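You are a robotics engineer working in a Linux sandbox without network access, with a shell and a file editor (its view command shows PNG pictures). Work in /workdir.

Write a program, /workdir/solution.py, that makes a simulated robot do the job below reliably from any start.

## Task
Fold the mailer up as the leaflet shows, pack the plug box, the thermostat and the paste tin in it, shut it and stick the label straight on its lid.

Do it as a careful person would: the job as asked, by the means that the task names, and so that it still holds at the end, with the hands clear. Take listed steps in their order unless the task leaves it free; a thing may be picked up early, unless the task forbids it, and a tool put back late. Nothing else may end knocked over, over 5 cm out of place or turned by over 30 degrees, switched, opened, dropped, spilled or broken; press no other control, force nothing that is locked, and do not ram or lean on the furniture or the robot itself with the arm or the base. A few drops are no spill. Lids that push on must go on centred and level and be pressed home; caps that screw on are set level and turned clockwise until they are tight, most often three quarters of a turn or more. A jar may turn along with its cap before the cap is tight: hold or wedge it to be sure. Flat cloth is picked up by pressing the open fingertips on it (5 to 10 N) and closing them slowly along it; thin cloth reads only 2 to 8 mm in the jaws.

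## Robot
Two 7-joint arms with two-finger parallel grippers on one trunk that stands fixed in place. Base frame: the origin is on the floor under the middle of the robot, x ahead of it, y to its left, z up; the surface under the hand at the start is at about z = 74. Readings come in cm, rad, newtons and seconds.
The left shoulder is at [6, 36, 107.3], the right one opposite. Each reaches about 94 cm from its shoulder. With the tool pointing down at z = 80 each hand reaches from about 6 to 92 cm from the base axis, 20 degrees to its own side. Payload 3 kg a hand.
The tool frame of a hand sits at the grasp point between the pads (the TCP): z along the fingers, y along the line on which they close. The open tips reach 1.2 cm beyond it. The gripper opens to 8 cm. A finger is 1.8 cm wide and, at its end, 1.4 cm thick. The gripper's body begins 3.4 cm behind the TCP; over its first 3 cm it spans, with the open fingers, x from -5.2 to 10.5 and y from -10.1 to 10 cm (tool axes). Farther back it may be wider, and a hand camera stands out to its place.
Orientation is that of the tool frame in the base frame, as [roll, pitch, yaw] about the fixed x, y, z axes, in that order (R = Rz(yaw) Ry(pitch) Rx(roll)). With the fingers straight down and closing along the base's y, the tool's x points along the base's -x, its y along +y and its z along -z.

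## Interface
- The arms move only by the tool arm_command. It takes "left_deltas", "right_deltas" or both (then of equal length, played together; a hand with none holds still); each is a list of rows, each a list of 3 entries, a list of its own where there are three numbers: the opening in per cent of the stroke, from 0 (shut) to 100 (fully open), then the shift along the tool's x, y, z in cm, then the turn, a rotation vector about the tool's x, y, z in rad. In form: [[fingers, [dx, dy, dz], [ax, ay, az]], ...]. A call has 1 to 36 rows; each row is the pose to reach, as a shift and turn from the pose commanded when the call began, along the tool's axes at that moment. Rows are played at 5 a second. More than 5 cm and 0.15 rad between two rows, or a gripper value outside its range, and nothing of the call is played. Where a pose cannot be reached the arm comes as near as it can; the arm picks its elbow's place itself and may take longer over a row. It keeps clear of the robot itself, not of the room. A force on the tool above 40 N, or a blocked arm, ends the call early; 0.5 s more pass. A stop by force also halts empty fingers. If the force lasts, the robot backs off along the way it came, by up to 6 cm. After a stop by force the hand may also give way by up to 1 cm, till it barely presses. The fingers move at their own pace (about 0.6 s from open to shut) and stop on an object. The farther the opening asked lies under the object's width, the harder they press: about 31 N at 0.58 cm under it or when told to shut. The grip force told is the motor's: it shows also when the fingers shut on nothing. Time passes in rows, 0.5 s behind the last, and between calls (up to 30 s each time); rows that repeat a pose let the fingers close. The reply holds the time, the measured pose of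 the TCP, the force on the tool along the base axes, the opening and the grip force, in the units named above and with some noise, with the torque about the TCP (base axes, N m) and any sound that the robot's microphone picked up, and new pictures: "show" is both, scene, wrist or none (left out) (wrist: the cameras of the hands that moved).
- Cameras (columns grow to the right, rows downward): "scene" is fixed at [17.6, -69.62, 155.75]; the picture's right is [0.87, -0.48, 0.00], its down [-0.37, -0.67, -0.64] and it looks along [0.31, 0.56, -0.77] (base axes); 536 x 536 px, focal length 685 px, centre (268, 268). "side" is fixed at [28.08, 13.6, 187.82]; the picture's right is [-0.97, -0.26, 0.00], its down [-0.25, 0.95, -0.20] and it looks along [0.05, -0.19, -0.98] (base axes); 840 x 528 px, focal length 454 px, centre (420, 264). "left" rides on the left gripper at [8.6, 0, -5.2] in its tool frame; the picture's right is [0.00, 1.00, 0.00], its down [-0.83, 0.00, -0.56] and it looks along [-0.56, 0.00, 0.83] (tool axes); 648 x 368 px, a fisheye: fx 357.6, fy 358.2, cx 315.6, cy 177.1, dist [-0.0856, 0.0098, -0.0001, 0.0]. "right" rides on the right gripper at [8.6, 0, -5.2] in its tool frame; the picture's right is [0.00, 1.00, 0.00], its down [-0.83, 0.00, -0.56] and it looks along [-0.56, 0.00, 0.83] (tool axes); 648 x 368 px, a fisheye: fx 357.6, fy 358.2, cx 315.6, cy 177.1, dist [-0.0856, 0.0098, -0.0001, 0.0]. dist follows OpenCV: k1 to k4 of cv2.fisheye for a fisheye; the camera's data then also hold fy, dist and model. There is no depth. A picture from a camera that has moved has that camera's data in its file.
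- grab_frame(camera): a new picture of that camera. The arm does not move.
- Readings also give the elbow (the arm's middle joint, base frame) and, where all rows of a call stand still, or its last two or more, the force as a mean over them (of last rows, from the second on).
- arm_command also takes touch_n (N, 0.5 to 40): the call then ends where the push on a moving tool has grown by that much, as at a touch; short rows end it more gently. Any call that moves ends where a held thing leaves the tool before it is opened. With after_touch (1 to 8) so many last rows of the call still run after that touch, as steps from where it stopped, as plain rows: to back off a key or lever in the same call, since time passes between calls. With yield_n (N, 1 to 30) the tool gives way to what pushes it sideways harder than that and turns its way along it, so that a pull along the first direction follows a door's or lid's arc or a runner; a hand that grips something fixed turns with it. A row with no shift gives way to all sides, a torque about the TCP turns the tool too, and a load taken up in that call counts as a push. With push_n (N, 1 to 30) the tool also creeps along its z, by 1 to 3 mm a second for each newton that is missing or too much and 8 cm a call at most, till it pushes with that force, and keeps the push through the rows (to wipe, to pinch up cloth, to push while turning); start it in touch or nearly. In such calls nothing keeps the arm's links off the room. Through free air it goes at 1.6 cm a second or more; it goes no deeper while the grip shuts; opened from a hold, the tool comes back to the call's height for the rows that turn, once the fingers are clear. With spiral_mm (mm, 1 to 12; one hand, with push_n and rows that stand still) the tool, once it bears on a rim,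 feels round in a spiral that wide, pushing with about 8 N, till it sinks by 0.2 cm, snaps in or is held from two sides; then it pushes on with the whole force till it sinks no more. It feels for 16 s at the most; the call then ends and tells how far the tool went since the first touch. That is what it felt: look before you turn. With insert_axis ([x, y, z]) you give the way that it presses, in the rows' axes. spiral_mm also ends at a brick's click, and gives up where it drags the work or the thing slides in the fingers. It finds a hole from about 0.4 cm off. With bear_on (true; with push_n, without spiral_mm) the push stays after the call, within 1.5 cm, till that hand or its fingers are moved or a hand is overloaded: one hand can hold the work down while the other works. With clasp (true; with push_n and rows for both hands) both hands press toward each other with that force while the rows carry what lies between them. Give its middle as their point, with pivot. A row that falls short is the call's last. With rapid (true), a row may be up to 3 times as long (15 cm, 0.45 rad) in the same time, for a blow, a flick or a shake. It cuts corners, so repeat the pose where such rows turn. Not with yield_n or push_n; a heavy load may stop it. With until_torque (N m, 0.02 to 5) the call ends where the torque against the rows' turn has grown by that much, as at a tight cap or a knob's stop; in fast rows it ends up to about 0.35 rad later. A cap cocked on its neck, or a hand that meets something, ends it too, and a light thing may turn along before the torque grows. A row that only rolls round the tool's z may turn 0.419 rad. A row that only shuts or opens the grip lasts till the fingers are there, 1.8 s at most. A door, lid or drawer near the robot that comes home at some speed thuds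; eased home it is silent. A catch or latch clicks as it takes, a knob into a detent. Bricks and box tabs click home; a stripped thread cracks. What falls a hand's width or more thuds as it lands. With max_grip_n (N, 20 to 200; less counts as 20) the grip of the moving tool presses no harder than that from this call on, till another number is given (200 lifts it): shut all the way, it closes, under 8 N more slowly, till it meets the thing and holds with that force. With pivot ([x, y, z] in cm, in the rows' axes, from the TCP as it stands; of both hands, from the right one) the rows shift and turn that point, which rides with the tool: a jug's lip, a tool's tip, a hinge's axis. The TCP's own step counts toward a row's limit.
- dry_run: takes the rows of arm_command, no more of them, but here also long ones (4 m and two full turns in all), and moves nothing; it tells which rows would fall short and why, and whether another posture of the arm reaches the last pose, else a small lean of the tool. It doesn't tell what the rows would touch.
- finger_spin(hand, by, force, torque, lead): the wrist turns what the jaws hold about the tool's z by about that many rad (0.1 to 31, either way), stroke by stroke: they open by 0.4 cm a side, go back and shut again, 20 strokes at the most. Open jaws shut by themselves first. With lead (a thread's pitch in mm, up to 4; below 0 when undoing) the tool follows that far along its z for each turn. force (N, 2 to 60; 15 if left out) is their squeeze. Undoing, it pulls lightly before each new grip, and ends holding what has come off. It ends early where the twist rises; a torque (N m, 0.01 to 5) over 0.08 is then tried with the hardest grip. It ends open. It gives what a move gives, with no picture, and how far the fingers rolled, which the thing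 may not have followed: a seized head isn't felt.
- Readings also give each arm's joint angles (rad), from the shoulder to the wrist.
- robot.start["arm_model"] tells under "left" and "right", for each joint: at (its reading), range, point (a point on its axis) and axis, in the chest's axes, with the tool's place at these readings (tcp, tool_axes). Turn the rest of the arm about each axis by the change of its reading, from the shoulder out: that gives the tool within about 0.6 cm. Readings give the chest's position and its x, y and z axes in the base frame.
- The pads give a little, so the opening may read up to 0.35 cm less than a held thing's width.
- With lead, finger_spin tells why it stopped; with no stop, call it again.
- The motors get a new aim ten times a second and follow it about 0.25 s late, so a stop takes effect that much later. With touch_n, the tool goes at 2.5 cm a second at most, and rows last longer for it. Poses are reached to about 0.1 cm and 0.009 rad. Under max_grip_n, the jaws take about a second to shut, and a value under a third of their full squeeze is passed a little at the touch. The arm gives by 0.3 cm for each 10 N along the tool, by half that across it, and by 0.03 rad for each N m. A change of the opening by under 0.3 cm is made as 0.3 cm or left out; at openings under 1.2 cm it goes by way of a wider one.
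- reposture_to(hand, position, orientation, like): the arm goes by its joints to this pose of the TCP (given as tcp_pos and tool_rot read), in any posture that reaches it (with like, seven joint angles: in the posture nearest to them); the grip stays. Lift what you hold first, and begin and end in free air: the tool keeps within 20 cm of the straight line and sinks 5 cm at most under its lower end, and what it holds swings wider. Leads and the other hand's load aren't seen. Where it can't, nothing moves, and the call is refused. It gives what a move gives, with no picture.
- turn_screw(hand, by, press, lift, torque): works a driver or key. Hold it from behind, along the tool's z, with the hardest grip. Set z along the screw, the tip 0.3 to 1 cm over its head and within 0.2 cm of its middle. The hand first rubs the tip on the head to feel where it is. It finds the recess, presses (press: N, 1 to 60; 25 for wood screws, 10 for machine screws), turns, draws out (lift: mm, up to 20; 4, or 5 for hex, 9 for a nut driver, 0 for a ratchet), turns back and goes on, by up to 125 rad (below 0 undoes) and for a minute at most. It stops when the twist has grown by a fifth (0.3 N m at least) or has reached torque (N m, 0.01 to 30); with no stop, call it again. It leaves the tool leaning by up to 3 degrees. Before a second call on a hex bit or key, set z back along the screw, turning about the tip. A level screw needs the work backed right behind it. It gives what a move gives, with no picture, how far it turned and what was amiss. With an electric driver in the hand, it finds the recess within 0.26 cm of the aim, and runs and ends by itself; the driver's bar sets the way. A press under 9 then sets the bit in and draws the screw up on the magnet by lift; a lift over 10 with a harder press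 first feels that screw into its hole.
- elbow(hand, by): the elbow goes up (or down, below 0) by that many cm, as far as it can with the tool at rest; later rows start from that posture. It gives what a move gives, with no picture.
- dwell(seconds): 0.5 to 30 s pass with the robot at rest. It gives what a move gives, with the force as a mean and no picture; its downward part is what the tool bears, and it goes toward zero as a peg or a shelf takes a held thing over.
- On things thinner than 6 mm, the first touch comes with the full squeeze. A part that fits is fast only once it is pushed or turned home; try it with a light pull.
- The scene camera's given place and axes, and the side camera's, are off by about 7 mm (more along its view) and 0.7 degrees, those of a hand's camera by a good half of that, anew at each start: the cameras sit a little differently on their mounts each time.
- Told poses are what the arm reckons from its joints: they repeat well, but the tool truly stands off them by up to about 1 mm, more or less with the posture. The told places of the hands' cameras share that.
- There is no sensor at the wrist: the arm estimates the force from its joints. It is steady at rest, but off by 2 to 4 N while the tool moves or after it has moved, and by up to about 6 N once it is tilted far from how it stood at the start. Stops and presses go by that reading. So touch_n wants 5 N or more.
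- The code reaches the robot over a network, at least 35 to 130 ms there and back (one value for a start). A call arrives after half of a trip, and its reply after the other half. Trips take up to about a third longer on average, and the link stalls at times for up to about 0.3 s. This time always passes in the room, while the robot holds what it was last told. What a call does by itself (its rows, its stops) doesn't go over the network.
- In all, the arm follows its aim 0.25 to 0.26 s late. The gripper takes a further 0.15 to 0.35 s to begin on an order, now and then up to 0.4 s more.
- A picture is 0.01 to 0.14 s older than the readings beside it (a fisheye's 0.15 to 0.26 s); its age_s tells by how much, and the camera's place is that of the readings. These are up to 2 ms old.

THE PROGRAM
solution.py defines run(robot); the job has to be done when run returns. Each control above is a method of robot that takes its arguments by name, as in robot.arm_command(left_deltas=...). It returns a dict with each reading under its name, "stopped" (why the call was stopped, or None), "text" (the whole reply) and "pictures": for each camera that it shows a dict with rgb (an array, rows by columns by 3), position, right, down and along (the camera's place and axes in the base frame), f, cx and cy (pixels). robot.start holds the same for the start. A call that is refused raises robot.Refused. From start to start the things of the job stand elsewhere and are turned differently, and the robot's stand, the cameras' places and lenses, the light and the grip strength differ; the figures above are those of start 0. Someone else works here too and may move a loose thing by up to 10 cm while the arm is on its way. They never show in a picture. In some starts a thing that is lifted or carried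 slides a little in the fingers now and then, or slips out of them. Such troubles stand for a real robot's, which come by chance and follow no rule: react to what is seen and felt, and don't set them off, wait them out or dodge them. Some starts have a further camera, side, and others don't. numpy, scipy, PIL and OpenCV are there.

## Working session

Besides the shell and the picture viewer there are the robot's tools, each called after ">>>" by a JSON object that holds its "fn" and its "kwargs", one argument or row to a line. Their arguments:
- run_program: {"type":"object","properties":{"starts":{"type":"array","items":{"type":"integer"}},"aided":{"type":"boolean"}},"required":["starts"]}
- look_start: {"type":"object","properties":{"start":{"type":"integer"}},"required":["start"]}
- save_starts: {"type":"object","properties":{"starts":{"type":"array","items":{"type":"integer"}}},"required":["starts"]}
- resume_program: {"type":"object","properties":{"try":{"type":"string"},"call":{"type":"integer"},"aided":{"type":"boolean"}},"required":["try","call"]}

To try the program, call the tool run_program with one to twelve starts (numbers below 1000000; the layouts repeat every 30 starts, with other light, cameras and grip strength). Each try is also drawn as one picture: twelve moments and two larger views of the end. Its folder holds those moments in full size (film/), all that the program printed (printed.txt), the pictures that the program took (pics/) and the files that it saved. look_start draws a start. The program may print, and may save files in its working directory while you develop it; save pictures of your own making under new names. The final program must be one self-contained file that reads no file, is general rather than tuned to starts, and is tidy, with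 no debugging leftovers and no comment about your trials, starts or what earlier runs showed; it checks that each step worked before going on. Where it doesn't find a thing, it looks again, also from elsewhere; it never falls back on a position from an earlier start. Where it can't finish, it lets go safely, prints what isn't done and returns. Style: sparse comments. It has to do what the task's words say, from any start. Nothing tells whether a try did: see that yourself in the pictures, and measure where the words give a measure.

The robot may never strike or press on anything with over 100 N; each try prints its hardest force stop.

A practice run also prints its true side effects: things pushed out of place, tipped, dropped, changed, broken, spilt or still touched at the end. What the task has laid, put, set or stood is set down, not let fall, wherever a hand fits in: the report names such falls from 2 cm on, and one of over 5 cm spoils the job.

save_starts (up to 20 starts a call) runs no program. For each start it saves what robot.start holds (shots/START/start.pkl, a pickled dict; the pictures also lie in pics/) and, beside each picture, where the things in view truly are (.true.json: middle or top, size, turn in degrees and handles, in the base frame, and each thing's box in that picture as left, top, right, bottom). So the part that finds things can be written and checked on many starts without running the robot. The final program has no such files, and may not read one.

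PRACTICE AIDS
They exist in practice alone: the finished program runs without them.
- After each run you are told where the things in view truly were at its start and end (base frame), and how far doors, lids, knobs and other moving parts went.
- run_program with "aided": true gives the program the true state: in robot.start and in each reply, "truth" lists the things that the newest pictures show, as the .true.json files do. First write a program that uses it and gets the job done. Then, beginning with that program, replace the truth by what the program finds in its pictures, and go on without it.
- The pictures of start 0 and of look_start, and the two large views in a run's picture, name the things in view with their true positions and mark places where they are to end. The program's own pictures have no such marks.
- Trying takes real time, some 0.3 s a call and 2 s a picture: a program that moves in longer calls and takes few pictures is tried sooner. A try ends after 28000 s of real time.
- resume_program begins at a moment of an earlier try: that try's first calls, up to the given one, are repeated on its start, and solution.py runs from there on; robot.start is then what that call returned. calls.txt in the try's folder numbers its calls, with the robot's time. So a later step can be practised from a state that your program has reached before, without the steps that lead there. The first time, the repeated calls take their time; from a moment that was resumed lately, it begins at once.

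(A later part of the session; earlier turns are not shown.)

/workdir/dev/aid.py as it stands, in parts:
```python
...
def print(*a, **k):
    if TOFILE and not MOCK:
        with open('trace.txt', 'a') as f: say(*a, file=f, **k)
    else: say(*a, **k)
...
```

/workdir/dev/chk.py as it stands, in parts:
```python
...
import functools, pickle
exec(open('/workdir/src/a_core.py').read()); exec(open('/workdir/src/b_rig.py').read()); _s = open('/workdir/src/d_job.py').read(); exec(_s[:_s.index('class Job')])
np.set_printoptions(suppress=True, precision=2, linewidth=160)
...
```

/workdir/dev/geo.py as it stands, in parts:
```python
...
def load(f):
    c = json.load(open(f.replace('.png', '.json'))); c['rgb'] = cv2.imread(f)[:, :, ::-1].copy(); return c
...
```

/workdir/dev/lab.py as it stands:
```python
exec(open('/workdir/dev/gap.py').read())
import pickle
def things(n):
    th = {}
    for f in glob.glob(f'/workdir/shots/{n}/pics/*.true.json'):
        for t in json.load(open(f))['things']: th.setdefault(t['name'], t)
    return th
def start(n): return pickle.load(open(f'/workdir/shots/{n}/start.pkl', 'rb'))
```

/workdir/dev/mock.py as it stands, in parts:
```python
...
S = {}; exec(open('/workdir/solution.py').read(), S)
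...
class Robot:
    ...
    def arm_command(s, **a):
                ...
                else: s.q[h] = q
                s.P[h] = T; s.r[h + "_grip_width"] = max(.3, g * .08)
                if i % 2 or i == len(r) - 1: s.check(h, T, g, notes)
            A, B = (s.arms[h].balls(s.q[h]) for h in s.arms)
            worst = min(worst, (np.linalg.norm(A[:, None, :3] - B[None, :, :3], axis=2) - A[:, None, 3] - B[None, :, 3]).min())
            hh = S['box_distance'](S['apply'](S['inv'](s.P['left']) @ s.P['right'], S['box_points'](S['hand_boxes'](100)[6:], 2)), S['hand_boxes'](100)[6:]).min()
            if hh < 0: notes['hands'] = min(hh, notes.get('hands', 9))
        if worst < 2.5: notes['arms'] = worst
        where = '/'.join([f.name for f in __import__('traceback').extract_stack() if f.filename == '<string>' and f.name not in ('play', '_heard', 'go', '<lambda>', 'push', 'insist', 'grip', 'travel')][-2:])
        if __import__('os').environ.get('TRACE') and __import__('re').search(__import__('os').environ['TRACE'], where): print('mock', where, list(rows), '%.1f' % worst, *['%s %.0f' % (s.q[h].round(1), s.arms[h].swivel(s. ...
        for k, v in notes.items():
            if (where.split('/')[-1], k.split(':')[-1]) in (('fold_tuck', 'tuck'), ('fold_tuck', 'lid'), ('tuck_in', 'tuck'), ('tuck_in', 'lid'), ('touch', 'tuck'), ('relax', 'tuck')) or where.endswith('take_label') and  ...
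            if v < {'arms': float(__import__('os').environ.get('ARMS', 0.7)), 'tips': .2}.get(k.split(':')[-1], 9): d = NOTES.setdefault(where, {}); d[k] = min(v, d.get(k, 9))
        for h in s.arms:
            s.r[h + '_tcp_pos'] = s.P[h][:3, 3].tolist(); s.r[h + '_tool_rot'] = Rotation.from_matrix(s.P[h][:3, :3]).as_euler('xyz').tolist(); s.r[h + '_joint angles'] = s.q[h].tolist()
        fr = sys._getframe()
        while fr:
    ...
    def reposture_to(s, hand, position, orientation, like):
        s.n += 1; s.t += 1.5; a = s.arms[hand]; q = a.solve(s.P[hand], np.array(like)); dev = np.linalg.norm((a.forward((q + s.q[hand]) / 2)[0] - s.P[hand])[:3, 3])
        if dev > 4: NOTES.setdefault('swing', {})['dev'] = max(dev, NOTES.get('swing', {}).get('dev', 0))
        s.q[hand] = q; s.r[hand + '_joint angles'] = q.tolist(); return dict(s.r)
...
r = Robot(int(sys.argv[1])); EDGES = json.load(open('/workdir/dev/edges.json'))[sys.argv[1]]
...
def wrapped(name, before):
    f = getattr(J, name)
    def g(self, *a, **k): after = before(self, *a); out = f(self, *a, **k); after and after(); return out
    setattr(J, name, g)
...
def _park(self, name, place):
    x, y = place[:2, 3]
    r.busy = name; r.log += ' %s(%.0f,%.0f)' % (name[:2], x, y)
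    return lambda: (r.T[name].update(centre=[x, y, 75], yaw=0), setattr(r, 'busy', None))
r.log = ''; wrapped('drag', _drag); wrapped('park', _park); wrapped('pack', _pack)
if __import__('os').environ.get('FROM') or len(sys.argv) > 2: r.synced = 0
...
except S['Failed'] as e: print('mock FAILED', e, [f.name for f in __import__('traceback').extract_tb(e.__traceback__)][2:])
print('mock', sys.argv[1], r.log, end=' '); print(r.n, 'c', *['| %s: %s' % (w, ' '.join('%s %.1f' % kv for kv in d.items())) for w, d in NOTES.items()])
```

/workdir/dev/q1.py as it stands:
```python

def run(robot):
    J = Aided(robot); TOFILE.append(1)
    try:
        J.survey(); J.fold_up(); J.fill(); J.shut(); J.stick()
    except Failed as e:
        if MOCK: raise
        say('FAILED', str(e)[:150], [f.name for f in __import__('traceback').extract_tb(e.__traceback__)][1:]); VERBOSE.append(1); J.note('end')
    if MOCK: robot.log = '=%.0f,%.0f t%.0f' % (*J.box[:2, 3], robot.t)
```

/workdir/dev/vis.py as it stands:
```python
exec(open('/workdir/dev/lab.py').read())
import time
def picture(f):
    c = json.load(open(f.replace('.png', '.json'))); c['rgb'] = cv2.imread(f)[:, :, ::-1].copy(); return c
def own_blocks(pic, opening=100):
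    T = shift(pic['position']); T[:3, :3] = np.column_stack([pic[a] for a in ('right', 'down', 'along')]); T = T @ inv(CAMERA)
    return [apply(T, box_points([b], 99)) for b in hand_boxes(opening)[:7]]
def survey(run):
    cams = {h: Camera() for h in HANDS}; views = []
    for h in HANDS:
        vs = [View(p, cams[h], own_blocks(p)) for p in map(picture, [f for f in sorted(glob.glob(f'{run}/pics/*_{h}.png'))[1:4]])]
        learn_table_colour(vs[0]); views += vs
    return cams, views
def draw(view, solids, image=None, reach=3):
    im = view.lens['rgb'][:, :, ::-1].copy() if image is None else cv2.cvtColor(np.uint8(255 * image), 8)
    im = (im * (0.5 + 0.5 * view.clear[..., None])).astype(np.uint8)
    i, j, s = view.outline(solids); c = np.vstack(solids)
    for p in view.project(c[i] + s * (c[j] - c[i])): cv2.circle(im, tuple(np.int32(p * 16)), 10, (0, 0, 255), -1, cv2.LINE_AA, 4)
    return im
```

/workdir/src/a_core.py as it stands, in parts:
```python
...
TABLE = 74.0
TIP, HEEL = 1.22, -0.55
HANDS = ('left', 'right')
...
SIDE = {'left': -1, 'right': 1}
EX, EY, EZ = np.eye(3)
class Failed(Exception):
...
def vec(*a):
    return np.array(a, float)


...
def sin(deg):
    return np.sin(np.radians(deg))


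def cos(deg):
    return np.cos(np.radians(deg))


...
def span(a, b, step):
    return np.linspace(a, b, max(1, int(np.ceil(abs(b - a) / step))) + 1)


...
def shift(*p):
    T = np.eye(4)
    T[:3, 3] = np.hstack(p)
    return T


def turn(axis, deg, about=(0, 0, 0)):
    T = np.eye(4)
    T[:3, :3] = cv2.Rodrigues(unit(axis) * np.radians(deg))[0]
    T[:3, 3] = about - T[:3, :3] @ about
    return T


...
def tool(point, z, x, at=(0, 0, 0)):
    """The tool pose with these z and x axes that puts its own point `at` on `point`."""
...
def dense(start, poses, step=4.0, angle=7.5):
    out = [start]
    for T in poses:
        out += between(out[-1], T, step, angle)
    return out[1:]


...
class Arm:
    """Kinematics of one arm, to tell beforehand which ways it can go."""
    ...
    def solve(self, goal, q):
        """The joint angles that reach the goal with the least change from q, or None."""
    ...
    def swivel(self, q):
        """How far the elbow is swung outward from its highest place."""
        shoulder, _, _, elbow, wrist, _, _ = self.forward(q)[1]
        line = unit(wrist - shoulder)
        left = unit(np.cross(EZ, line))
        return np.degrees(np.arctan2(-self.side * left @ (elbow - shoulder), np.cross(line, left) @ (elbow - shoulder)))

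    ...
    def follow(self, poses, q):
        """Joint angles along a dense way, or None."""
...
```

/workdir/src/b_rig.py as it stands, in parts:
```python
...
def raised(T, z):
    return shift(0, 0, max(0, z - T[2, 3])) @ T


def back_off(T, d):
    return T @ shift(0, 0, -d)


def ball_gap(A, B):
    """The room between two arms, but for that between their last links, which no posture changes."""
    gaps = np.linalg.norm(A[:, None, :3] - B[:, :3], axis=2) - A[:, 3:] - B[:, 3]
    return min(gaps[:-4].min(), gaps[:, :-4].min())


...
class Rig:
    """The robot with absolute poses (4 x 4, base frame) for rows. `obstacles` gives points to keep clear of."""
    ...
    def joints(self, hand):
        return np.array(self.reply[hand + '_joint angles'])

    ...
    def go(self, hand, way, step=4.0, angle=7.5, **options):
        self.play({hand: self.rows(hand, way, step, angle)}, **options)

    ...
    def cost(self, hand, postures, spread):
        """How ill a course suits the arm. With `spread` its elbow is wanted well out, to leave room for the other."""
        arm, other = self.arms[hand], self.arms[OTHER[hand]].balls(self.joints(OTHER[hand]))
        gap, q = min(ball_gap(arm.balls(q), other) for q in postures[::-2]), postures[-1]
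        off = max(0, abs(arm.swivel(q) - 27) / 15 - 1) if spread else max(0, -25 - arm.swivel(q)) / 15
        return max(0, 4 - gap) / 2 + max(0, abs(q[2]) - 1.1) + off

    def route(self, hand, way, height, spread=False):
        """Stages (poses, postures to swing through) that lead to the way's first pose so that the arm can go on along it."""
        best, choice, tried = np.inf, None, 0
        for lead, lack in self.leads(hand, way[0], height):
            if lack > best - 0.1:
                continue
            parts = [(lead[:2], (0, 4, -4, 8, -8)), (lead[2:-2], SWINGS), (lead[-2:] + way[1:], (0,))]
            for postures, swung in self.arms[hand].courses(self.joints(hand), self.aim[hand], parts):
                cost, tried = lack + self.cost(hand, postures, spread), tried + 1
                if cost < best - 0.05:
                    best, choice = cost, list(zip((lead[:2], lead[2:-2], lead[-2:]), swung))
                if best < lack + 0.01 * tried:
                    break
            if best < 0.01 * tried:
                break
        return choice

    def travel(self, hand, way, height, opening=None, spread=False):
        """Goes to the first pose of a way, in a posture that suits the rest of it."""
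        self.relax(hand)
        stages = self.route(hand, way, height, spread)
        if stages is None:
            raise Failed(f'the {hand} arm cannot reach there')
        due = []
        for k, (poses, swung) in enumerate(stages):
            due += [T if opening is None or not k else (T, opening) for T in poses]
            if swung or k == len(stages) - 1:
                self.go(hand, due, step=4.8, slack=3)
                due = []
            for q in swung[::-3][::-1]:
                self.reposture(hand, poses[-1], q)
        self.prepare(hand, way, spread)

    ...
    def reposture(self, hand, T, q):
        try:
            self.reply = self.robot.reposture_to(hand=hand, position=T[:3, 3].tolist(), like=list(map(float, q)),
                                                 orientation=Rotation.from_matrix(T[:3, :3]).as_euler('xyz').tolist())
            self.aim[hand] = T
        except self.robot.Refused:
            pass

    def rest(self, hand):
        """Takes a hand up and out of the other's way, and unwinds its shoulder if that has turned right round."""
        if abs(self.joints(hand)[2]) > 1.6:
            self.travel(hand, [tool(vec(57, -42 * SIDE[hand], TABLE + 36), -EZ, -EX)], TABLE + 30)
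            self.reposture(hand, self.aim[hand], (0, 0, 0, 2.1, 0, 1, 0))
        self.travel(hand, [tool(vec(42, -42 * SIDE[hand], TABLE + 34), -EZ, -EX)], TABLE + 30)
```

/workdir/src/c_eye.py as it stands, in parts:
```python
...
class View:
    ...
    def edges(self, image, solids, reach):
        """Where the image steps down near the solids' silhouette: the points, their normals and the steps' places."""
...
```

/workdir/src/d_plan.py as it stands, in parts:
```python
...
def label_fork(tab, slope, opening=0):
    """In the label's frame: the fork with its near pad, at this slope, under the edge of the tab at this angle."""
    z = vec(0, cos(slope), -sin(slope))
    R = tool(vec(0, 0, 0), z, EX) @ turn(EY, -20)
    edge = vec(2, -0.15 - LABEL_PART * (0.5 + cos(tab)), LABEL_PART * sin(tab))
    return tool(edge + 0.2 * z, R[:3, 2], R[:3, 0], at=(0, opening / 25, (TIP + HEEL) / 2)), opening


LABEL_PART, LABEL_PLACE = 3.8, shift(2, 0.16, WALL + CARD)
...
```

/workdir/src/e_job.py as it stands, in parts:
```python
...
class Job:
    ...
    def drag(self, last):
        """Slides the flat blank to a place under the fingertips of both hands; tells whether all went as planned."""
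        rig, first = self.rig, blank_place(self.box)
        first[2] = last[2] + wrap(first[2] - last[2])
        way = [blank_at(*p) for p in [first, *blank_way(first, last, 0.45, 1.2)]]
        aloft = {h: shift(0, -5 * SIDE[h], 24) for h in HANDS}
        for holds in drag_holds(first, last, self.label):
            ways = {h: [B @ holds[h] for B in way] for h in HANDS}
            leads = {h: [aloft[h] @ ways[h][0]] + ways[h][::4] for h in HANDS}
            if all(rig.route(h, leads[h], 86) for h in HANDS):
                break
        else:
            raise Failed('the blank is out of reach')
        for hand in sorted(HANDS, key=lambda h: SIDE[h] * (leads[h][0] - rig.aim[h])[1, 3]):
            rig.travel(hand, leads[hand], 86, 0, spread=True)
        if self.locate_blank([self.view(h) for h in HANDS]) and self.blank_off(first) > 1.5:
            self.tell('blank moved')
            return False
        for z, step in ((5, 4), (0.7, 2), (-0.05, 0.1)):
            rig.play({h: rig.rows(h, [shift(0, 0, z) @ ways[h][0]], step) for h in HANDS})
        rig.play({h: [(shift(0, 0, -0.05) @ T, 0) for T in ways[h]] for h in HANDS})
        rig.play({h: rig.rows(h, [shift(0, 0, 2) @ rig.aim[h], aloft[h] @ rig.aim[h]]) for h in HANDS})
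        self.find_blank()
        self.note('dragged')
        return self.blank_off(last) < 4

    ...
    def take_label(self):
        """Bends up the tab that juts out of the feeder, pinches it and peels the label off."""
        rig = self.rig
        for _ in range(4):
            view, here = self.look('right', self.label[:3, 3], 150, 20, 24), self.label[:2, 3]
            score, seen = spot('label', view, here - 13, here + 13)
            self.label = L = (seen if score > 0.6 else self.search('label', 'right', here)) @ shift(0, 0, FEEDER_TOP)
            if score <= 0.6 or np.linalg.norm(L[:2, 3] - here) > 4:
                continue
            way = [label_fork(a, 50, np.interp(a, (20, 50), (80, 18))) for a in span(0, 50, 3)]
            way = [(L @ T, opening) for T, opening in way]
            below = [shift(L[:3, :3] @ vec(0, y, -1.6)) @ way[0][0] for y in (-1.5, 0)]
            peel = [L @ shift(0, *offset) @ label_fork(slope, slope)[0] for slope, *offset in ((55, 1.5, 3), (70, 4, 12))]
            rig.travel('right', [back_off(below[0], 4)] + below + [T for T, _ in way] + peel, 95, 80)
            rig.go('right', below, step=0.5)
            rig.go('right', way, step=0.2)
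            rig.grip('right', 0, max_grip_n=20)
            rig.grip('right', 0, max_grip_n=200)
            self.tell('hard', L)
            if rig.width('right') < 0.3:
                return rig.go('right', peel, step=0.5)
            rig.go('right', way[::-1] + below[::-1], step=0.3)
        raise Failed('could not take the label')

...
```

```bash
                raise Failed(f'the {name} is not in the mailer')
            del self.items[name]

    def shut(self):
        self.fold(self.fold_wing, 'right', 'right wing', 55, 150)
        self.fold(self.fold_wing, 'left', 'left wing', 55, 150)
        self.fold(self.fold_tuck, 'left', 'tuck', 35)
        for _ in range(3):
            self.tuck_in('left')
            self.see_lid('left')
            if self.folds['lid'] > 64:
                break
        for _ in range(4 * (self.folds['lid'] > 64)):
            self.press_lid('left')
            self.see_lid('left')
            if self.folds['lid'] > 85:
                return self.rig.rest('left')
        raise Failed('the lid does not stay shut')

    def stick(self):
        for _ in range(3):
            self.take_label()
            self.lay_label()
            label = self.label_on_lid()
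            if label is not None:
                break
        else:
            raise Failed('the label is not on the lid')
        self.press_label(self.box @ label)
        self.see_lid('right')
        self.rig.rest('right')
        if abs(yaw_of(label)) > 5:
            raise Failed('the label is askew')
        if self.folds['lid'] <= 85:
            raise Failed('the lid has come up again')
EOF
python - <<'EOF'
def sub(p, pairs):
    s = open(p).read()
    for a, b in pairs:
        assert s.count(a) == 1, (p, s.count(a), a[:60])
        s = s.replace(a, b)
    open(p, 'w').write(s)
sub('src/d_plan.py', [
('''def curl(finger, y, keys):
    """The fork's way with one fingertip on the inner wall, through keys of the three folds, lean, opening, reach and aside."""
    keys, way = np.array(keys, float), []
    for t in span(0, len(keys) - 1, 1 / 6):
        outer, top, inner, lean, opening, reach, aside = (np.interp(t, range(len(keys)), k) for k in keys.T)
        F = panel_frames({'right outer': outer, 'right top': top, 'right inner': inner})['right inner']
        pad = apply(F, (16.52 + reach, y, 0))
        pad -= F[:3, 2] * max(0, 1.45 * finger * vec(cos(lean), 0, -sin(lean)) @ F[:3, 2])
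        way.append((turn(EZ, aside, pad) @ turn(EX, aside, pad) @ fork(*pad, lean, opening, finger)[0], opening))
    return way


CURL = [(40, 3, 3, 40, 0, 3.4, 0), (70, 5, 5, 35, 0, 3.4, 0), (91, 20, 8, 32, 30, 3.4, 0), (91, 55, 10, 28, 80, 3.5, 0),
        (91, 85, 12, 24, 85, 3.8, 0), (91, 92, 25, 18, 72, 4.1, 0), (91, 95, 42, 10, 58, 4.3, 0), (91, 92, 62, 3, 40, 4.1, 0),
        (91, 85, 85, 0, 28, 4.0, 0)]
''', '''def curl(outer, top, inner, lean, opening, reach):
    """The fork with its inner fingertip on the inner wall, `reach` from the crease, while the flap is folded that far."""
    F = panel_frames({'right outer': outer, 'right top': top, 'right inner': inner})['right inner']
    pad = apply(F, (16.52 + reach, -1, 0))
    pad -= F[:3, 2] * max(0, -1.45 * vec(cos(lean), 0, -sin(lean)) @ F[:3, 2])
    return fork(*pad, lean, opening, -1)


CURL = [(40, 3, 3, 40, 0, 3.4), (70, 5, 5, 35, 0, 3.4), (91, 20, 8, 32, 30, 3.4), (91, 55, 10, 28, 80, 3.5),
        (91, 85, 12, 24, 85, 3.8), (91, 92, 25, 18, 72, 4.1), (91, 95, 42, 10, 58, 4.3), (91, 92, 62, 3, 40, 4.1),
        (91, 85, 85, 0, 28, 4.0)]


def astride_side(x, z, opening, lean=0):
    return tool(vec(x, -1, z), vec(-sin(lean), 0, -cos(lean)), -EY), opening
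'''),
])
sub('src/e_job.py', [('curl(-1, CURL)', 'through(curl, CURL, 6)')])
sub('src/c_eye.py', [('''    score, pose = best_match([np.float32((2 * card - 1) * (count > 0))], stencils, range(0, 360, 4), grid)
    return pose @ shift(-middle), score''', '''    _, pose = best_match([np.float32((2 * card - 1) * (count > 0))], stencils, range(0, 360, 4), grid)
    return pose @ shift(-middle)''')])
sub('dev/aid.py', [
("        if 'changed by' not in str(e): print('STOP', str(e)[:100])", "        if 'changed by' not in str(e): print('STOP', str(e)[:100], where())"),
("_play = Rig.play\ndef _heard(self, *a, **k):\n", "_play = Rig.play\ndef where(): return '/'.join([f.name for f in __import__('traceback').extract_stack() if f.name not in ('play', '_heard', 'go', 'where', '<lambda>')][-3:])\ndef _heard(self, *a, **k):\n    if len(a) > 1: print('JOLT', self.reply['stopped'] and self.reply['stopped'][:60], where())\n"),
("    if VERBOSE or tag in ('88', 'curled', 'pinned', 'pinched', 'leg', 'last', 'rocked', 'pressed', '42', '59', '69', 'down', 'off', 'on', 'shut'): return report(self.rig, tag, need)", "    return report(self.rig, tag, need)"),
("def _tell(self, tag, F):\n    if MOCK: return\n", "def _tell(self, tag, F=None):\n    if MOCK: return\n    if F is None: return print('>>', tag)\n"),
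("def _locate(self, hand):\n    before, folds = self.box, dict(self.folds); caller = __import__('sys')._getframe(1)\n    view, share = Job.locate(self, hand)\n    if MOCK: return view, share\n",
 "def _locate(self, hand, *aim):\n    before, folds = self.box, dict(self.folds)\n    view = Job.locate(self, hand, *aim)\n    if MOCK: return view\n    share = track(view, self.box, self.folds)[0]\n"),
(", *['%s:%.0f/%.0f' % (n, a, KNOWN[n]) for n, a in self.seen.items() if abs(a - KNOWN.get(n, a)) > 8])", ", where().split('/')[-2])"),
("print('OVERRIDE'); self.sync()\n    return view, share", "print('VISION OFF')\n    return view"),
("Aided.locate = _locate\n", "Aided.locate = _locate\n_fs = fold_seen\ndef fold_seen(view, box, folds, name):\n    if MOCK: return folds[name]\n    a = _fs(view, box, folds, name); print('  seen', name, a, 'true %.0f' % KNOWN.get(name, -99)); return a\n"),
])
sub('dev/mock.py', [
("spot_blank=lambda v: (TRUE[0], 1)", "spot_blank=lambda v: TRUE[0]"),
("    t = r.T[name]; return 1,", "    if name == 'stuck label': return 1, S['JOB'].box @ S['shift'](2, 0, 0)\n    t = r.T[name]; return 1,"),
("track=lambda view, box, folds: (box, folds, 1))", "track=lambda view, box, folds: (1, box))"),
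("def _pack(self, name, hand):", "J.holds = lambda *a: True\ndef _pack(self, name):"),
("J.locate_blank = lambda self, views: setattr(self, 'box', TRUE[0])", "J.locate_blank = lambda self, views: setattr(self, 'box', TRUE[0]) or True; J.find_blank = lambda self: (TRUE.__setitem__(0, S['blank_at'](*r.last)), setattr(self, 'box', TRUE[0]))"),
("def _drag(self, last): TRUE[0] = S['blank_at'](*last);", "def _drag(self, last): r.last = last;"),
("s.r[fr.f_locals['hand'] + '_grip_width'] = S['ITEMS'][fr.f_locals['name']][1]", "s.r['left_grip_width'] = S['ITEMS'][fr.f_locals['name']][1]\n            if fr.f_code.co_name == 'take_label' and g == 0: s.r['right_grip_width'] = .04"),
("('shut_lid', 'tuck')", "('tuck_in', 'tuck'), ('tuck_in', 'lid'), ('touch', 'tuck')"),
])
EOF
./all q1 0 3
```

```text
0 =45,12 t926 445 c | swing: dev 23.3
3 =45,17 t912 443 c
```

```bash
cd /workdir; W=260 ./all q1
```

```text
0 =45,12 t926 445 c | swing: dev 23.3
1 =50,10 t858 400 c
FAILED the right arm cannot reach there ['stick', 'lay_label', 'travel']
2  pl(47,65) pa(57,65) th(64,65) >55,15,41 >53,18,-2 >52,20,-46 >51,23,-90 418 c | swing: dev 24.9
3 =45,17 t912 443 c
4 =45,7 t874 411 c | swing: dev 23.1 | locate/look: r:UNREACH 0.0
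5 =55,21 t856 397 c
6 =52,7 t878 425 c
7 =50,14 t871 412 c | swing: dev 21.9
8 =50,7 t869 416 c
9 =52,13 t850 399 c | swing: dev 21.1
10 =50,17 t846 391 c
11 =52,8 t903 414 c | swing: dev 20.2
12 =52,18 t878 412 c | swing: dev 11.3
13 =52,13 t843 387 c
14 =50,22 t871 414 c | swing: dev 23.3
15 =50,7 t864 405 c | swing: dev 20.9
16 =52,16 t872 408 c
17 =50,27 t954 447 c | swing: dev 24.4
18 =50,7 t917 433 c | swing: dev 20.9
19 =45,7 t877 415 c | swing: dev 23.2 | locate/look: r:UNREACH 0.0
20 =50,9 t880 423 c | swing: dev 16.3
FAILED the right arm cannot reach there ['stick', 'lay_label', 'travel']
21  pl(53,50) pa(63,50) th(70,50) >46,9,-90 374 c | swing: dev 15.5
22 =52,9 t876 419 c
23 =52,14 t894 432 c
24 =45,7 t856 404 c | swing: dev 16.7 | locate/look: r:UNREACH 0.0
25 =52,7 t942 457 c
26 =50,20 t891 425 c | swing: dev 25.3
FAILED the right arm cannot reach there ['stick', 'take_label', 'travel']
27  pl(53,55) th(43,55) >53,1,-114 >51,8,-90 366 c
28 =50,18 t892 411 c
29 =52,23 t865 405 c
```

```bash
cd /workdir; cat > dev/q2.py <<'EOF'

_tr = Rig.travel
def _travel(self, hand, way, height, opening=None, spread=False):
    try: return _tr(self, hand, way, height, opening, spread)
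    except Failed:
        arm = self.arms[hand]; rng = np.random.default_rng(0); out = {}
        say('mock now', self.joints(hand).round(1), arm.low.round(1), arm.high.round(1))
        for _ in range(300):
            q = arm.solve(way[0], np.clip(vec(0, .3, 0, 2.2, 0, .8, 0) + rng.normal(size=7) * (.7, .4, .8, .4, 1.2, .7, 1.5), arm.low, arm.high))
            if q is not None:
                n = 0; p = q
                D = dense(way[0], way[1:], 8, 15)
                for T in D:
                    p = arm.solve(T, p)
                    if p is None: break
                    n += 1
                out[(round(arm.swivel(q) / 20), q[5] > 0, q[6] > 0)] = (q.round(1), round(arm.swivel(q)), n, len(D))
        for k in sorted(out): say('mock', *out[k])
        raise
Rig.travel = _travel
EOF
cat dev/q1.py >> dev/q2.py; ./all q2 2 21 27
```

```text
now [ 0.9 -0.  -0.8  2.4 -2.7 -0.4  1.5] [-2.9 -1.7 -2.9  0.1 -2.9 -0.6 -3.6] [2.9 1.7 2.9 3.  2.9 3.1 2.1]
[ 2.   1.7 -1.7  1.8  1.9  1.3 -1.5] -99 7 7
[-1.2 -1.3  1.7  1.8  1.7  1.  -1.5] -74 7 7
[-1.3 -1.   1.9  1.8  1.4  0.7 -1.5] -52 7 7
[-1.5 -0.7  2.3  1.8  1.   0.5 -1.4] -30 7 7
[ 1.4  0.6 -0.6  1.9  0.6  0.4 -1.2] -16 7 7
[ 0.9  0.5 -0.1  1.9 -0.   0.3 -0.7] -2 7 7
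[ 0.3  0.6  0.6  1.8 -0.8  0.4 -0.2] 18 7 7
[ 0.1  0.7  0.9  1.8 -1.1  0.5 -0.1] 32 7 7
[-0.1  0.9  1.1  1.8 -1.3  0.7  0. ] 44 7 7
[-0.2  1.   1.3  1.8 -1.5  0.8  0. ] 56 7 7
[-0.2  1.5  1.6  1.8 -1.9  1.3 -0. ] 90 7 7
[-0.2  1.3  1.5  1.8 -1.7  1.1  0. ] 75 7 7
[-0.2  1.6  1.7  1.8 -1.9  1.3 -0. ] 93 7 7
FAILED the right arm cannot reach there ['stick', 'lay_label', '_travel', 'travel']
2  pl(47,65) pa(57,65) th(64,65) >55,15,41 >53,18,-2 >52,20,-46 >51,23,-90 418 c | swing: dev 24.9
now [ 0.2  0.3 -0.2  1.8 -2.8 -0.5  1.8] [-2.9 -1.7 -2.9  0.1 -2.9 -0.6 -3.6] [2.9 1.7 2.9 3.  2.9 3.1 2.1]
[-0.9 -1.5  1.5  2.3  1.9  1.3 -1.8] -90 7 7
[-0.9 -1.5  1.5  2.3  1.9  1.3 -1.8] -87 7 7
[-0.9 -1.1  1.6  2.3  1.7  0.9 -1.8] -64 7 7
[ 2.1  0.6 -1.3  2.3  1.3  0.5 -1.8] -33 7 7
[ 1.1  0.4 -0.5  1.8 -2.6 -0.5  1.8] -12 7 7
[ 2.   0.4 -1.1  2.3  1.1  0.3 -1.7] -21 7 7
[ 1.1  0.4 -0.4  1.8 -2.7 -0.5  1.9] -9 7 7
[ 1.3  0.2 -0.4  2.4  0.4  0.1 -1.2] -4 7 7
[-0.4  0.4  1.1  2.3 -1.   0.3 -0.1] 19 7 7
[-0.5  0.5  1.3  2.3 -1.3  0.4  0. ] 30 7 7
[ 2.5 -0.7 -1.8  2.3 -1.4  0.6  0.1] 41 7 7
[-0.7  1.1  1.5  2.3 -1.6  0.9  0.1] 62 7 7
[-0.7  1.5  1.6  2.3 -1.8  1.2  0.1] 85 7 7
[-0.7  1.7  1.7  2.3 -1.9  1.4  0. ] 96 7 7
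FAILED the right arm cannot reach there ['stick', 'lay_label', '_travel', 'travel']
21  pl(53,50) pa(63,50) th(70,50) >46,9,-90 374 c | swing: dev 15.5
now [ 0.7 -0.4 -0.7  2.6 -0.4  1.1 -0.2] [-2.9 -1.7 -2.9  0.1 -2.9 -0.6 -3.6] [2.9 1.7 2.9 3.  2.9 3.1 2.1]
[-2.2  0.5  1.7  2.9  2.6  0.2  1.6] 29 22 23
[-2.2  0.6  1.6  2.9  2.7  0.2  1.3] 33 22 23
[ 0.8 -1.1 -2.1  2.9 -2.5  0.3 -0.6] 63 23 23
[-2.2  0.9  1.2  2.9 -2.8  0.1  0. ] 51 22 23
FAILED the right arm cannot reach there ['stick', 'take_label', '_travel', 'travel']
27  pl(53,55) th(43,55) >53,1,-114 >51,8,-90 366 c
```

```bash
cd /workdir; cat > /tmp/t.py <<'EOF'
exec(open('/workdir/dev/vis.py').read())
E = json.load(open('dev/edges.json'))
print(' '.join('%d:(%.0f,%.0f,%.0f|%.0f)' % (n, *things(n)['label']['centre'][:2], things(n)['label']['yaw'], E[str(n)][0]) for n in range(30)))
print(sorted({tuple(np.round(start(n)['chest position'], 0)) for n in range(30)}), sorted({tuple(np.round(start(n)['arm_model']['right']['point'][0], 0)) for n in range(30)}))
arm = Arm(start(0), 'right'); rng = np.random.default_rng(0)
def fork2(tab, slope, roll, opening=0):
    z = vec(0, cos(slope), -sin(slope))
    R = tool(vec(0, 0, 0), z, EX) @ turn(EY, roll)
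    edge = vec(2, -0.15 - LABEL_PART * (0.5 + cos(tab)), LABEL_PART * sin(tab))
    return tool(edge + 0.2 * z, R[:3, 2], R[:3, 0], at=(0, opening / 25, (TIP + HEEL) / 2))
seeds = [vec(0, .5, 0, 2.4, 0, .5, 0), vec(-.5, .8, 1.2, 2.4, -1.3, .6, 0), vec(-1, 1, 1.4, 2.6, -1.6, .8, 0), vec(1, .6, -1, 2.4, 1.2, .6, -1.5)]
for slope, roll in ((50, -20), (50, 0), (50, -35), (58, -20), (65, -20)):
    row = []
    for x in (42, 45, 48, 52):
        k = 0
        for y, yaw in product((-27, -33, -40), (-105, -90, -75)):
            L = shift(x, y, 81.5) @ turn(EZ, yaw); A = L @ fork2(0, slope, roll, 80)
            way = [back_off(shift(L[:3, :3] @ vec(0, -1.5, -1.6)) @ A, 4), A, L @ fork2(slope, slope, roll), L @ shift(0, 1.5, 3) @ fork2(max(55, slope), max(55, slope), roll), L @ shift(0, 4, 12) @ fork2(70, 70, roll)]
            for s in seeds:
                q = arm.solve(way[0], s)
                if q is not None and arm.follow(dense(way[0], way[1:], 4, 8), q): k += 1; break
        row.append(k)
    print(slope, roll, row)
EOF
python /tmp/t.py
```

```text
0:(40,-37,-61|30) 1:(48,-37,-78|35) 2:(48,-24,-109|35) 3:(47,-29,-81|30) 4:(61,-31,-75|30) 5:(63,-24,-103|45) 6:(62,-37,-96|40) 7:(47,-32,-105|35) 8:(64,-36,-112|35) 9:(68,-23,-74|40) 10:(68,-19,-87|35) 11:(70,-28,-91|40) 12:(60,-27,-106|40) 13:(71,-23,-56|40) 14:(48,-24,-126|35) 15:(65,-36,-121|35) 16:(66,-22,-102|40) 17:(54,-19,-99|35) 18:(69,-35,-52|35) 19:(54,-38,-71|30) 20:(51,-37,-73|35) 21:(63,-28,-120|30) 22:(74,-24,-106|40) 23:(63,-25,-115|40) 24:(64,-30,-113|30) 25:(62,-35,-110|40) 26:(58,-24,-92|35) 27:(43,-37,-97|35) 28:(66,-18,-73|35) 29:(69,-14,-125|40)
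[(np.float64(-0.0), np.float64(-0.0), np.float64(107.0))] [(np.float64(6.0), np.float64(-36.0), np.float64(0.0))]
50 -20 [3, 3, 6, 8]
50 0 [3, 6, 8, 9]
50 -35 [2, 5, 5, 7]
58 -20 [5, 6, 9, 7]
65 -20 [8, 9, 9, 9]
```

```bash
cd /workdir; python - <<'EOF'
def sub(p, pairs):
    s = open(p).read()
    for a, b in pairs:
        assert s.count(a) == 1, (p, s.count(a), a[:60])
        s = s.replace(a, b)
    open(p, 'w').write(s)
open('dev/sub.py', 'w').write('''def sub(p, pairs):
    s = open('/workdir/' + p).read()
    for a, b in pairs:
        assert s.count(a) == 1, (p, s.count(a), a[:70])
        s = s.replace(a, b)
    open('/workdir/' + p, 'w').write(s)
''')
sub('src/b_rig.py', [
("        return max(0, 4 - gap) / 2 + max(0, abs(q[2]) - 1.1) + off", "        return max(0, 4 - gap) / 2 + max(0, abs(q[2]) - 1.1) + 2 * max(0, abs(q[4]) - 2.1) + off"),
('''        if stages is None:
            raise Failed(f'the {hand} arm cannot reach there')
''', '''        if stages is None:
            self.go(hand, [raised(self.aim[hand], TABLE + 32)], slack=3)
            self.unwind(hand)
            stages = self.route(hand, way, height, spread)
        if stages is None:
            raise Failed(f'the {hand} arm cannot reach there')
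'''),
('''    def rest(self, hand):
        """Takes a hand up and out of the other's way, and unwinds its shoulder if that has turned right round."""
        if abs(self.joints(hand)[2]) > 1.6:
            self.travel(hand, [tool(vec(57, -42 * SIDE[hand], TABLE + 36), -EZ, -EX)], TABLE + 30)
            self.reposture(hand, self.aim[hand], (0, 0, 0, 2.1, 0, 1, 0))
        self.travel(hand, [tool(vec(42, -42 * SIDE[hand], TABLE + 34), -EZ, -EX)], TABLE + 30)
''', '''    def unwind(self, hand):
        self.reposture(hand, aloft(hand, 57), (0, 0, 0, 2.1, 0, 1, 0))

    def rest(self, hand):
        """Takes a hand up and out of the other's way, and unwinds the arm if it has turned right round."""
        if abs(self.joints(hand)[2]) > 1.6 or abs(self.joints(hand)[4]) > 2.3:
            self.travel(hand, [aloft(hand, 57)], TABLE + 30)
            self.unwind(hand)
        self.travel(hand, [aloft(hand, 42)], TABLE + 30)
'''),
('''def ball_gap(A, B):''', '''def aloft(hand, x):
    return tool(vec(x, -42 * SIDE[hand], TABLE + 35), -EZ, -EX)


def ball_gap(A, B):'''),
])
sub('src/e_job.py', [
('''            way = [label_fork(a, 50, np.interp(a, (20, 50), (80, 18))) for a in span(0, 50, 3)]
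            way = [(L @ T, opening) for T, opening in way]
            below = [shift(L[:3, :3] @ vec(0, y, -1.6)) @ way[0][0] for y in (-1.5, 0)]
            peel = [L @ shift(0, *offset) @ label_fork(slope, slope)[0] for slope, *offset in ((55, 1.5, 3), (70, 4, 12))]
            rig.travel('right', [back_off(below[0], 4)] + below + [T for T, _ in way] + peel, 95, 80)
''', '''            for slope in (50, 57, 64):
                way = [label_fork(a, slope, np.interp(a, (20, slope), (80, 18))) for a in span(0, slope, 3)]
                way = [(L @ T, opening) for T, opening in way]
                below = [shift(L[:3, :3] @ vec(0, y, -1.6)) @ way[0][0] for y in (-1.5, 0)]
                peel = [L @ shift(0, *offset) @ label_fork(a, a)[0] for a, *offset in ((slope + 5, 1.5, 3), (70, 4, 12))]
                poses = [back_off(below[0], 4)] + below + [T for T, _ in way] + peel
                if rig.route('right', poses, 95, limit=0.8):
                    break
            rig.travel('right', poses, 95, 80)
'''),
("        aloft = {h: shift(0, -5 * SIDE[h], 24) for h in HANDS}", "        up = {h: shift(0, -5 * SIDE[h], 24) for h in HANDS}"),
("[aloft[h] @ ways[h][0]]", "[up[h] @ ways[h][0]]"), ("aloft[h] @ rig.aim[h]", "up[h] @ rig.aim[h]"),
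])
sub('src/b_rig.py', [
("    def route(self, hand, way, height, spread=False):", "    def route(self, hand, way, height, spread=False, limit=np.inf):"),
("        best, choice, tried = np.inf, None, 0", "        best, choice, tried = limit, None, 0"),
])
sub('dev/mock.py', [
("q = a.solve(s.P[hand], np.array(like)); dev =", "s.P[hand] = S['shift'](position); s.P[hand][:3, :3] = Rotation.from_euler('xyz', orientation).as_matrix(); q = a.solve(s.P[hand], np.array(like, float)); s.r[hand + '_tcp_pos'] = position; s.r[hand + '_tool_rot'] = orientation; dev ="),
("        if dev > 4: NOTES.setdefault('swing', {})['dev'] = max(dev, NOTES.get('swing', {}).get('dev', 0))", "        fs = [f.name for f in __import__('traceback').extract_stack()]\n        if fs[-4:-2] == ['travel', 'unwind']: NOTES.setdefault(fs[-5], {})['UNWIND'] = 0\n        if dev > 4 and 'unwind' not in fs: NOTES.setdefault('swing', {})['dev'] = max(dev, NOTES.get('swing', {}).get('dev', 0))"),
("f.name not in ('play', '_heard', 'go', '<lambda>', 'push', 'insist', 'grip', 'travel')][-2:])", "f.name not in ('play', '_heard', 'go', '<lambda>', 'push', 'insist', 'grip', 'travel', 'look', 'locate', '_locate')][-2:])"),
("    r.log += ' %s" if False else "r.log = ''; wrapped('drag'", "_lf = S['label_fork']; S['label_fork'] = lambda tab, slope, o=0: (tab == 0 and slope > 50 and SEEN.add(slope), _lf(tab, slope, o))[1]\nr.log = ''; wrapped('drag'"),
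("print(r.n, 'c', ", "print(r.n, 'c', *SEEN, "),
])
EOF
W=260 ./all q1
```

```text
0 =45,12 t920 444 c | swing: dev 21.3
1 =50,10 t859 400 c
2 =50,23 t944 457 c | swing: dev 18.7
3 =45,17 t929 459 c | fold_up/roll_side: arms -2.1 | roll_side/latch_side: arms -3.4 | fold_up/unhand: arms -0.9
4 =45,7 t875 413 c | stick/label_on_lid: r:UNREACH 0.0
5 =55,21 t859 401 c
6 =52,7 t881 428 c
7 =50,14 t882 418 c
8 =50,7 t865 412 c | press_label: UNWIND 0.0
9 =52,13 t847 397 c
10 =50,17 t853 395 c
11 =52,8 t907 420 c
12 =52,18 t887 422 c | fold_up/roll_side: arms -4.9 | roll_side/latch_side: arms -5.6 | fold_up/unhand: arms -0.7
13 =52,13 t849 394 c
14 =50,22 t873 415 c
15 =50,7 t854 399 c
16 =52,16 t868 405 c
17 =50,27 t968 462 c
18 =50,7 t913 434 c
19 =45,7 t866 409 c | stick/label_on_lid: r:UNREACH 0.0
20 =50,9 t877 420 c
21 =45,9 t877 420 c | stick/label_on_lid: r:UNREACH 0.0 | look: UNWIND 0.0
22 =52,9 t866 407 c
23 =52,14 t886 424 c
24 =45,7 t856 403 c | stick/label_on_lid: r:UNREACH 0.0 | swing: dev 8.4
25 =52,7 t933 447 c
26 =50,20 t890 426 c | swing: dev 20.2
FAILED the right arm cannot reach there ['stick', 'take_label', 'travel']
27  pl(53,55) th(43,55) >53,1,-114 >51,8,-90 366 c 64 57 | take_label: UNWIND 0.0
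28 =50,18 t889 410 c
29 =52,23 t864 404 c
```

```bash
cd /workdir; cat > /tmp/t.py <<'EOF'
exec(open('/workdir/dev/vis.py').read())
arm = Arm(start(27), 'right'); rng = np.random.default_rng(0); t = things(27)['label']; L = shift(t['centre']) @ turn(EZ, t['yaw']); print(t['centre'])
for slope, up in product((50, 57, 64, 70), (0, 1)):
    way = [L @ label_fork(a, slope, np.interp(a, (20, slope), (100, 18)))[0] for a in span(0, slope, 12)]
    below = [shift(L[:3, :3] @ vec(0, y, -1.2)) @ way[0] for y in (-1.2, 0)]
    poses = [shift(0, 0, 4) @ below[0] if up else back_off(below[0], 4)] + below + way + [L @ shift(0, *offset) @ label_fork(a, a)[0] for a, *offset in ((slope + 5, 1.5, 3), (70, 4, 12))]
    out = {}
    for _ in range(100):
        q = arm.solve(poses[0], np.clip(vec(0, .3, 0, 2.2, 0, .8, 0) + rng.normal(size=7) * (.7, .4, .8, .4, 1.2, .7, 1.5), arm.low, arm.high))
        if q is not None and arm.follow(dense(poses[0], poses[1:], 4, 8), q): out[round(arm.swivel(q) / 20), abs(q[4]) > 2.1] = q.round(1)
    print(slope, up, *['%d %s' % (20 * k[0], out[k]) for k in sorted(out)], sep='\n   ')
EOF
python /tmp/t.py
```

```text
[43.2, -37.1, 81.5]
50
   0
   20 [-2.2  0.5  1.8  2.9  2.6  0.2  1.6]
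   60 [-2.3  0.9  1.2  2.9 -2.6  0.2 -0.2]
50
   1
   20 [-2.1  0.5  1.8  2.8  2.7  0.2  1.6]
   40 [ 1.  -0.8 -1.8  2.8 -2.8  0.1  0.3]
   60 [-2.2  1.   1.2  2.9 -2.5  0.2 -0.3]
57
   0
   20 [-2.1  0.5  1.7  2.8  2.6  0.1  1.7]
   40 [ 1.1 -0.7 -1.9  2.8 -2.7  0.   0.2]
57
   1
   20 [ 1.1 -0.4 -1.3  2.8  2.4  0.1  2. ]
   40 [ 1.  -0.8 -1.9  2.9 -2.3  0.2 -0.3]
   60 [-2.2  0.9  1.2  2.9 -2.2  0.3 -0.5]
64
   0
   20 [ 0.9 -0.3 -1.   2.9  1.9  0.2 -3.6]
   20 [-1.9  0.5  1.2  2.7 -2.6 -0.1  0.3]
   40 [-2.1  0.7  1.2  2.9 -2.   0.1 -0.6]
   40 [-2.   0.6  1.2  2.8 -2.1 -0.  -0.3]
64
   1
   -40 [ 1.9  0.6 -1.8  3.   1.9  0.8 -3.1]
   -20 [ 1.9  0.5 -1.8  3.   1.9  0.8 -3.2]
   20 [ 1.3 -0.5 -1.9  2.7 -2.3 -0.1  0.1]
   40 [ 1.1 -0.7 -1.9  2.8 -2.   0.1 -0.4]
   40 [ 1.2 -0.6 -1.9  2.8 -2.2 -0.  -0.1]
   60 [ 0.9 -1.  -1.9  2.9 -1.9  0.4 -0.7]
70
   0
   -60 [ 1.7  0.9 -1.6  3.   1.9  1.2 -3. ]
   -20 [ 2.2  0.2 -2.2  2.9  1.7  0.5 -3.1]
   0 [-0.3 -0.1  0.2  2.9  1.6  0.4 -3.1]
   20 [ 1.1 -0.4 -1.2  2.9  1.4 -0.  -3.1]
   20 [-1.7  0.4  1.1  2.6 -2.8 -0.2  0.6]
   40 [-1.7  0.5  1.5  2.6  2.5 -0.2  1.9]
   60 [-2.2  0.9  1.3  2.9 -1.6  0.4 -0.9]
   80 [-2.4  1.3  1.3  2.9 -1.7  0.8 -1. ]
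   100 [-2.4  1.6  1.2  3.  -1.8  1.1 -1. ]
70
   1
   -80 [-1.4 -1.3  1.6  3.   2.   1.5 -2.8]
   -60 [-1.4 -1.   1.5  2.9  1.9  1.2 -2.9]
   -40 [ 1.7  0.8 -1.7  2.9  1.8  1.1 -3. ]
   -20 [ 2.   0.3 -1.9  2.9  1.7  0.6 -3.1]
   0 [-0.4  0.2 -0.2  2.8 -1.6 -0.5 -0.5]
   20 [-1.6  0.3  0.9  2.8 -1.9 -0.2 -0.3]
   20 [ 1.5 -0.5 -1.7  2.6  2.6 -0.2  1.8]
   40 [-1.7  0.6  1.7  2.8  1.8 -0.3 -3.5]
   80 [-2.3  1.5  1.3  2.9 -1.8  0.9 -0.9]
   100 [-2.3  1.5  1.3  2.9 -1.8  1.  -0.9]
```

```bash
cd /workdir; cat > /tmp/t.py <<'EOF'
exec(open('/workdir/dev/vis.py').read())
import sys
arm = Arm(start(0), 'right'); rng = np.random.default_rng(0)
def fork2(tab, slope, roll, cam, opening=0):
    z = vec(0, cos(slope), -sin(slope))
    R = tool(vec(0, 0, 0), z, EX) @ turn(EY, roll) @ turn(EZ, 180 * cam)
    edge = vec(2, -0.15 - LABEL_PART * (0.5 + cos(tab)), LABEL_PART * sin(tab))
    return tool(edge + 0.2 * z, R[:3, 2], R[:3, 0], at=(0, opening / 25 * (1 - 2 * cam), (TIP + HEEL) / 2))
seeds = [vec(0, .3, 0, 2.4, 0, .7, 0) + rng.normal(size=7) * (.6, .3, .7, .2, 1.4, .4, 1.5) for _ in range(14)]
for slope, roll, cam in eval(sys.argv[1]):
    row = []
    for x in (40, 44, 48, 54):
        k = ''
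        for y, yaw in product((-25, -37), (-115, -90, -65)):
            L = shift(x, y, 81.5) @ turn(EZ, yaw); A = L @ fork2(0, slope, roll, cam, 80)
            way = [shift(L[:3, :3] @ vec(0, -1.5, 2.4)) @ A, shift(L[:3, :3] @ vec(0, -1.5, -1.6)) @ A, L @ fork2(slope, slope, roll, cam), L @ shift(0, 4, 12) @ fork2(70, 70, roll, cam)]
            ok = '.'
            for s in seeds:
                q = arm.solve(way[0], np.clip(s, arm.low, arm.high))
                if q is not None and abs(q[0]) < 1.7 and abs(q[2]) < 1.8 and arm.follow(dense(way[0], way[1:], 6, 10), q):
                    ok = 'F' if abs(q[4]) > 2.1 else '#'
                    if ok == '#': break
            k += ok
        row.append(k)
    print(slope, roll, cam, *row, flush=True)
EOF
OMP_NUM_THREADS=1 python /tmp/t.py "[(50,r,0) for r in (-70,-55,-40,-20,0,20,40)]" > /tmp/o1 & OMP_NUM_THREADS=1 python /tmp/t.py "[(50,r,1) for r in (55,40,20,0,-20)]+[(62,-55,0),(62,-20,0)]" > /tmp/o2; wait; cat /tmp/o1 /tmp/o2
```

```text
50 -70 0 .F...# .###.# ###F## ######
50 -55 0 ....F. F##.F# F##### F#####
50 -40 0 ..F... .F#.#. .##F#. F##F##
50 -20 0 ...... FF#..F FF#.F# FF#FF#
50 0 0 ..F... #FFF.. #F...F #F.FF#
50 20 0 #...F. ##F#F. ##F#.F ##F#FF
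50 40 0 ##.#.. #####F #####F #####F
50 55 1 #####. #####. #####F #####F
50 40 1 ##.#.. #####. #####F ##.##F
50 20 1 #..... ##.#.F ##.#.F ##.#.F
50 0 1 .FF... #FFFF# #FFFF# #FFFF#
50 -20 1 .....# FF#.F# FF#FF# FF#F##
62 -55 0 .##.## F##### F##### F#####
62 -20 0 .F#F.# FF#F## FF#F## F##F##
```

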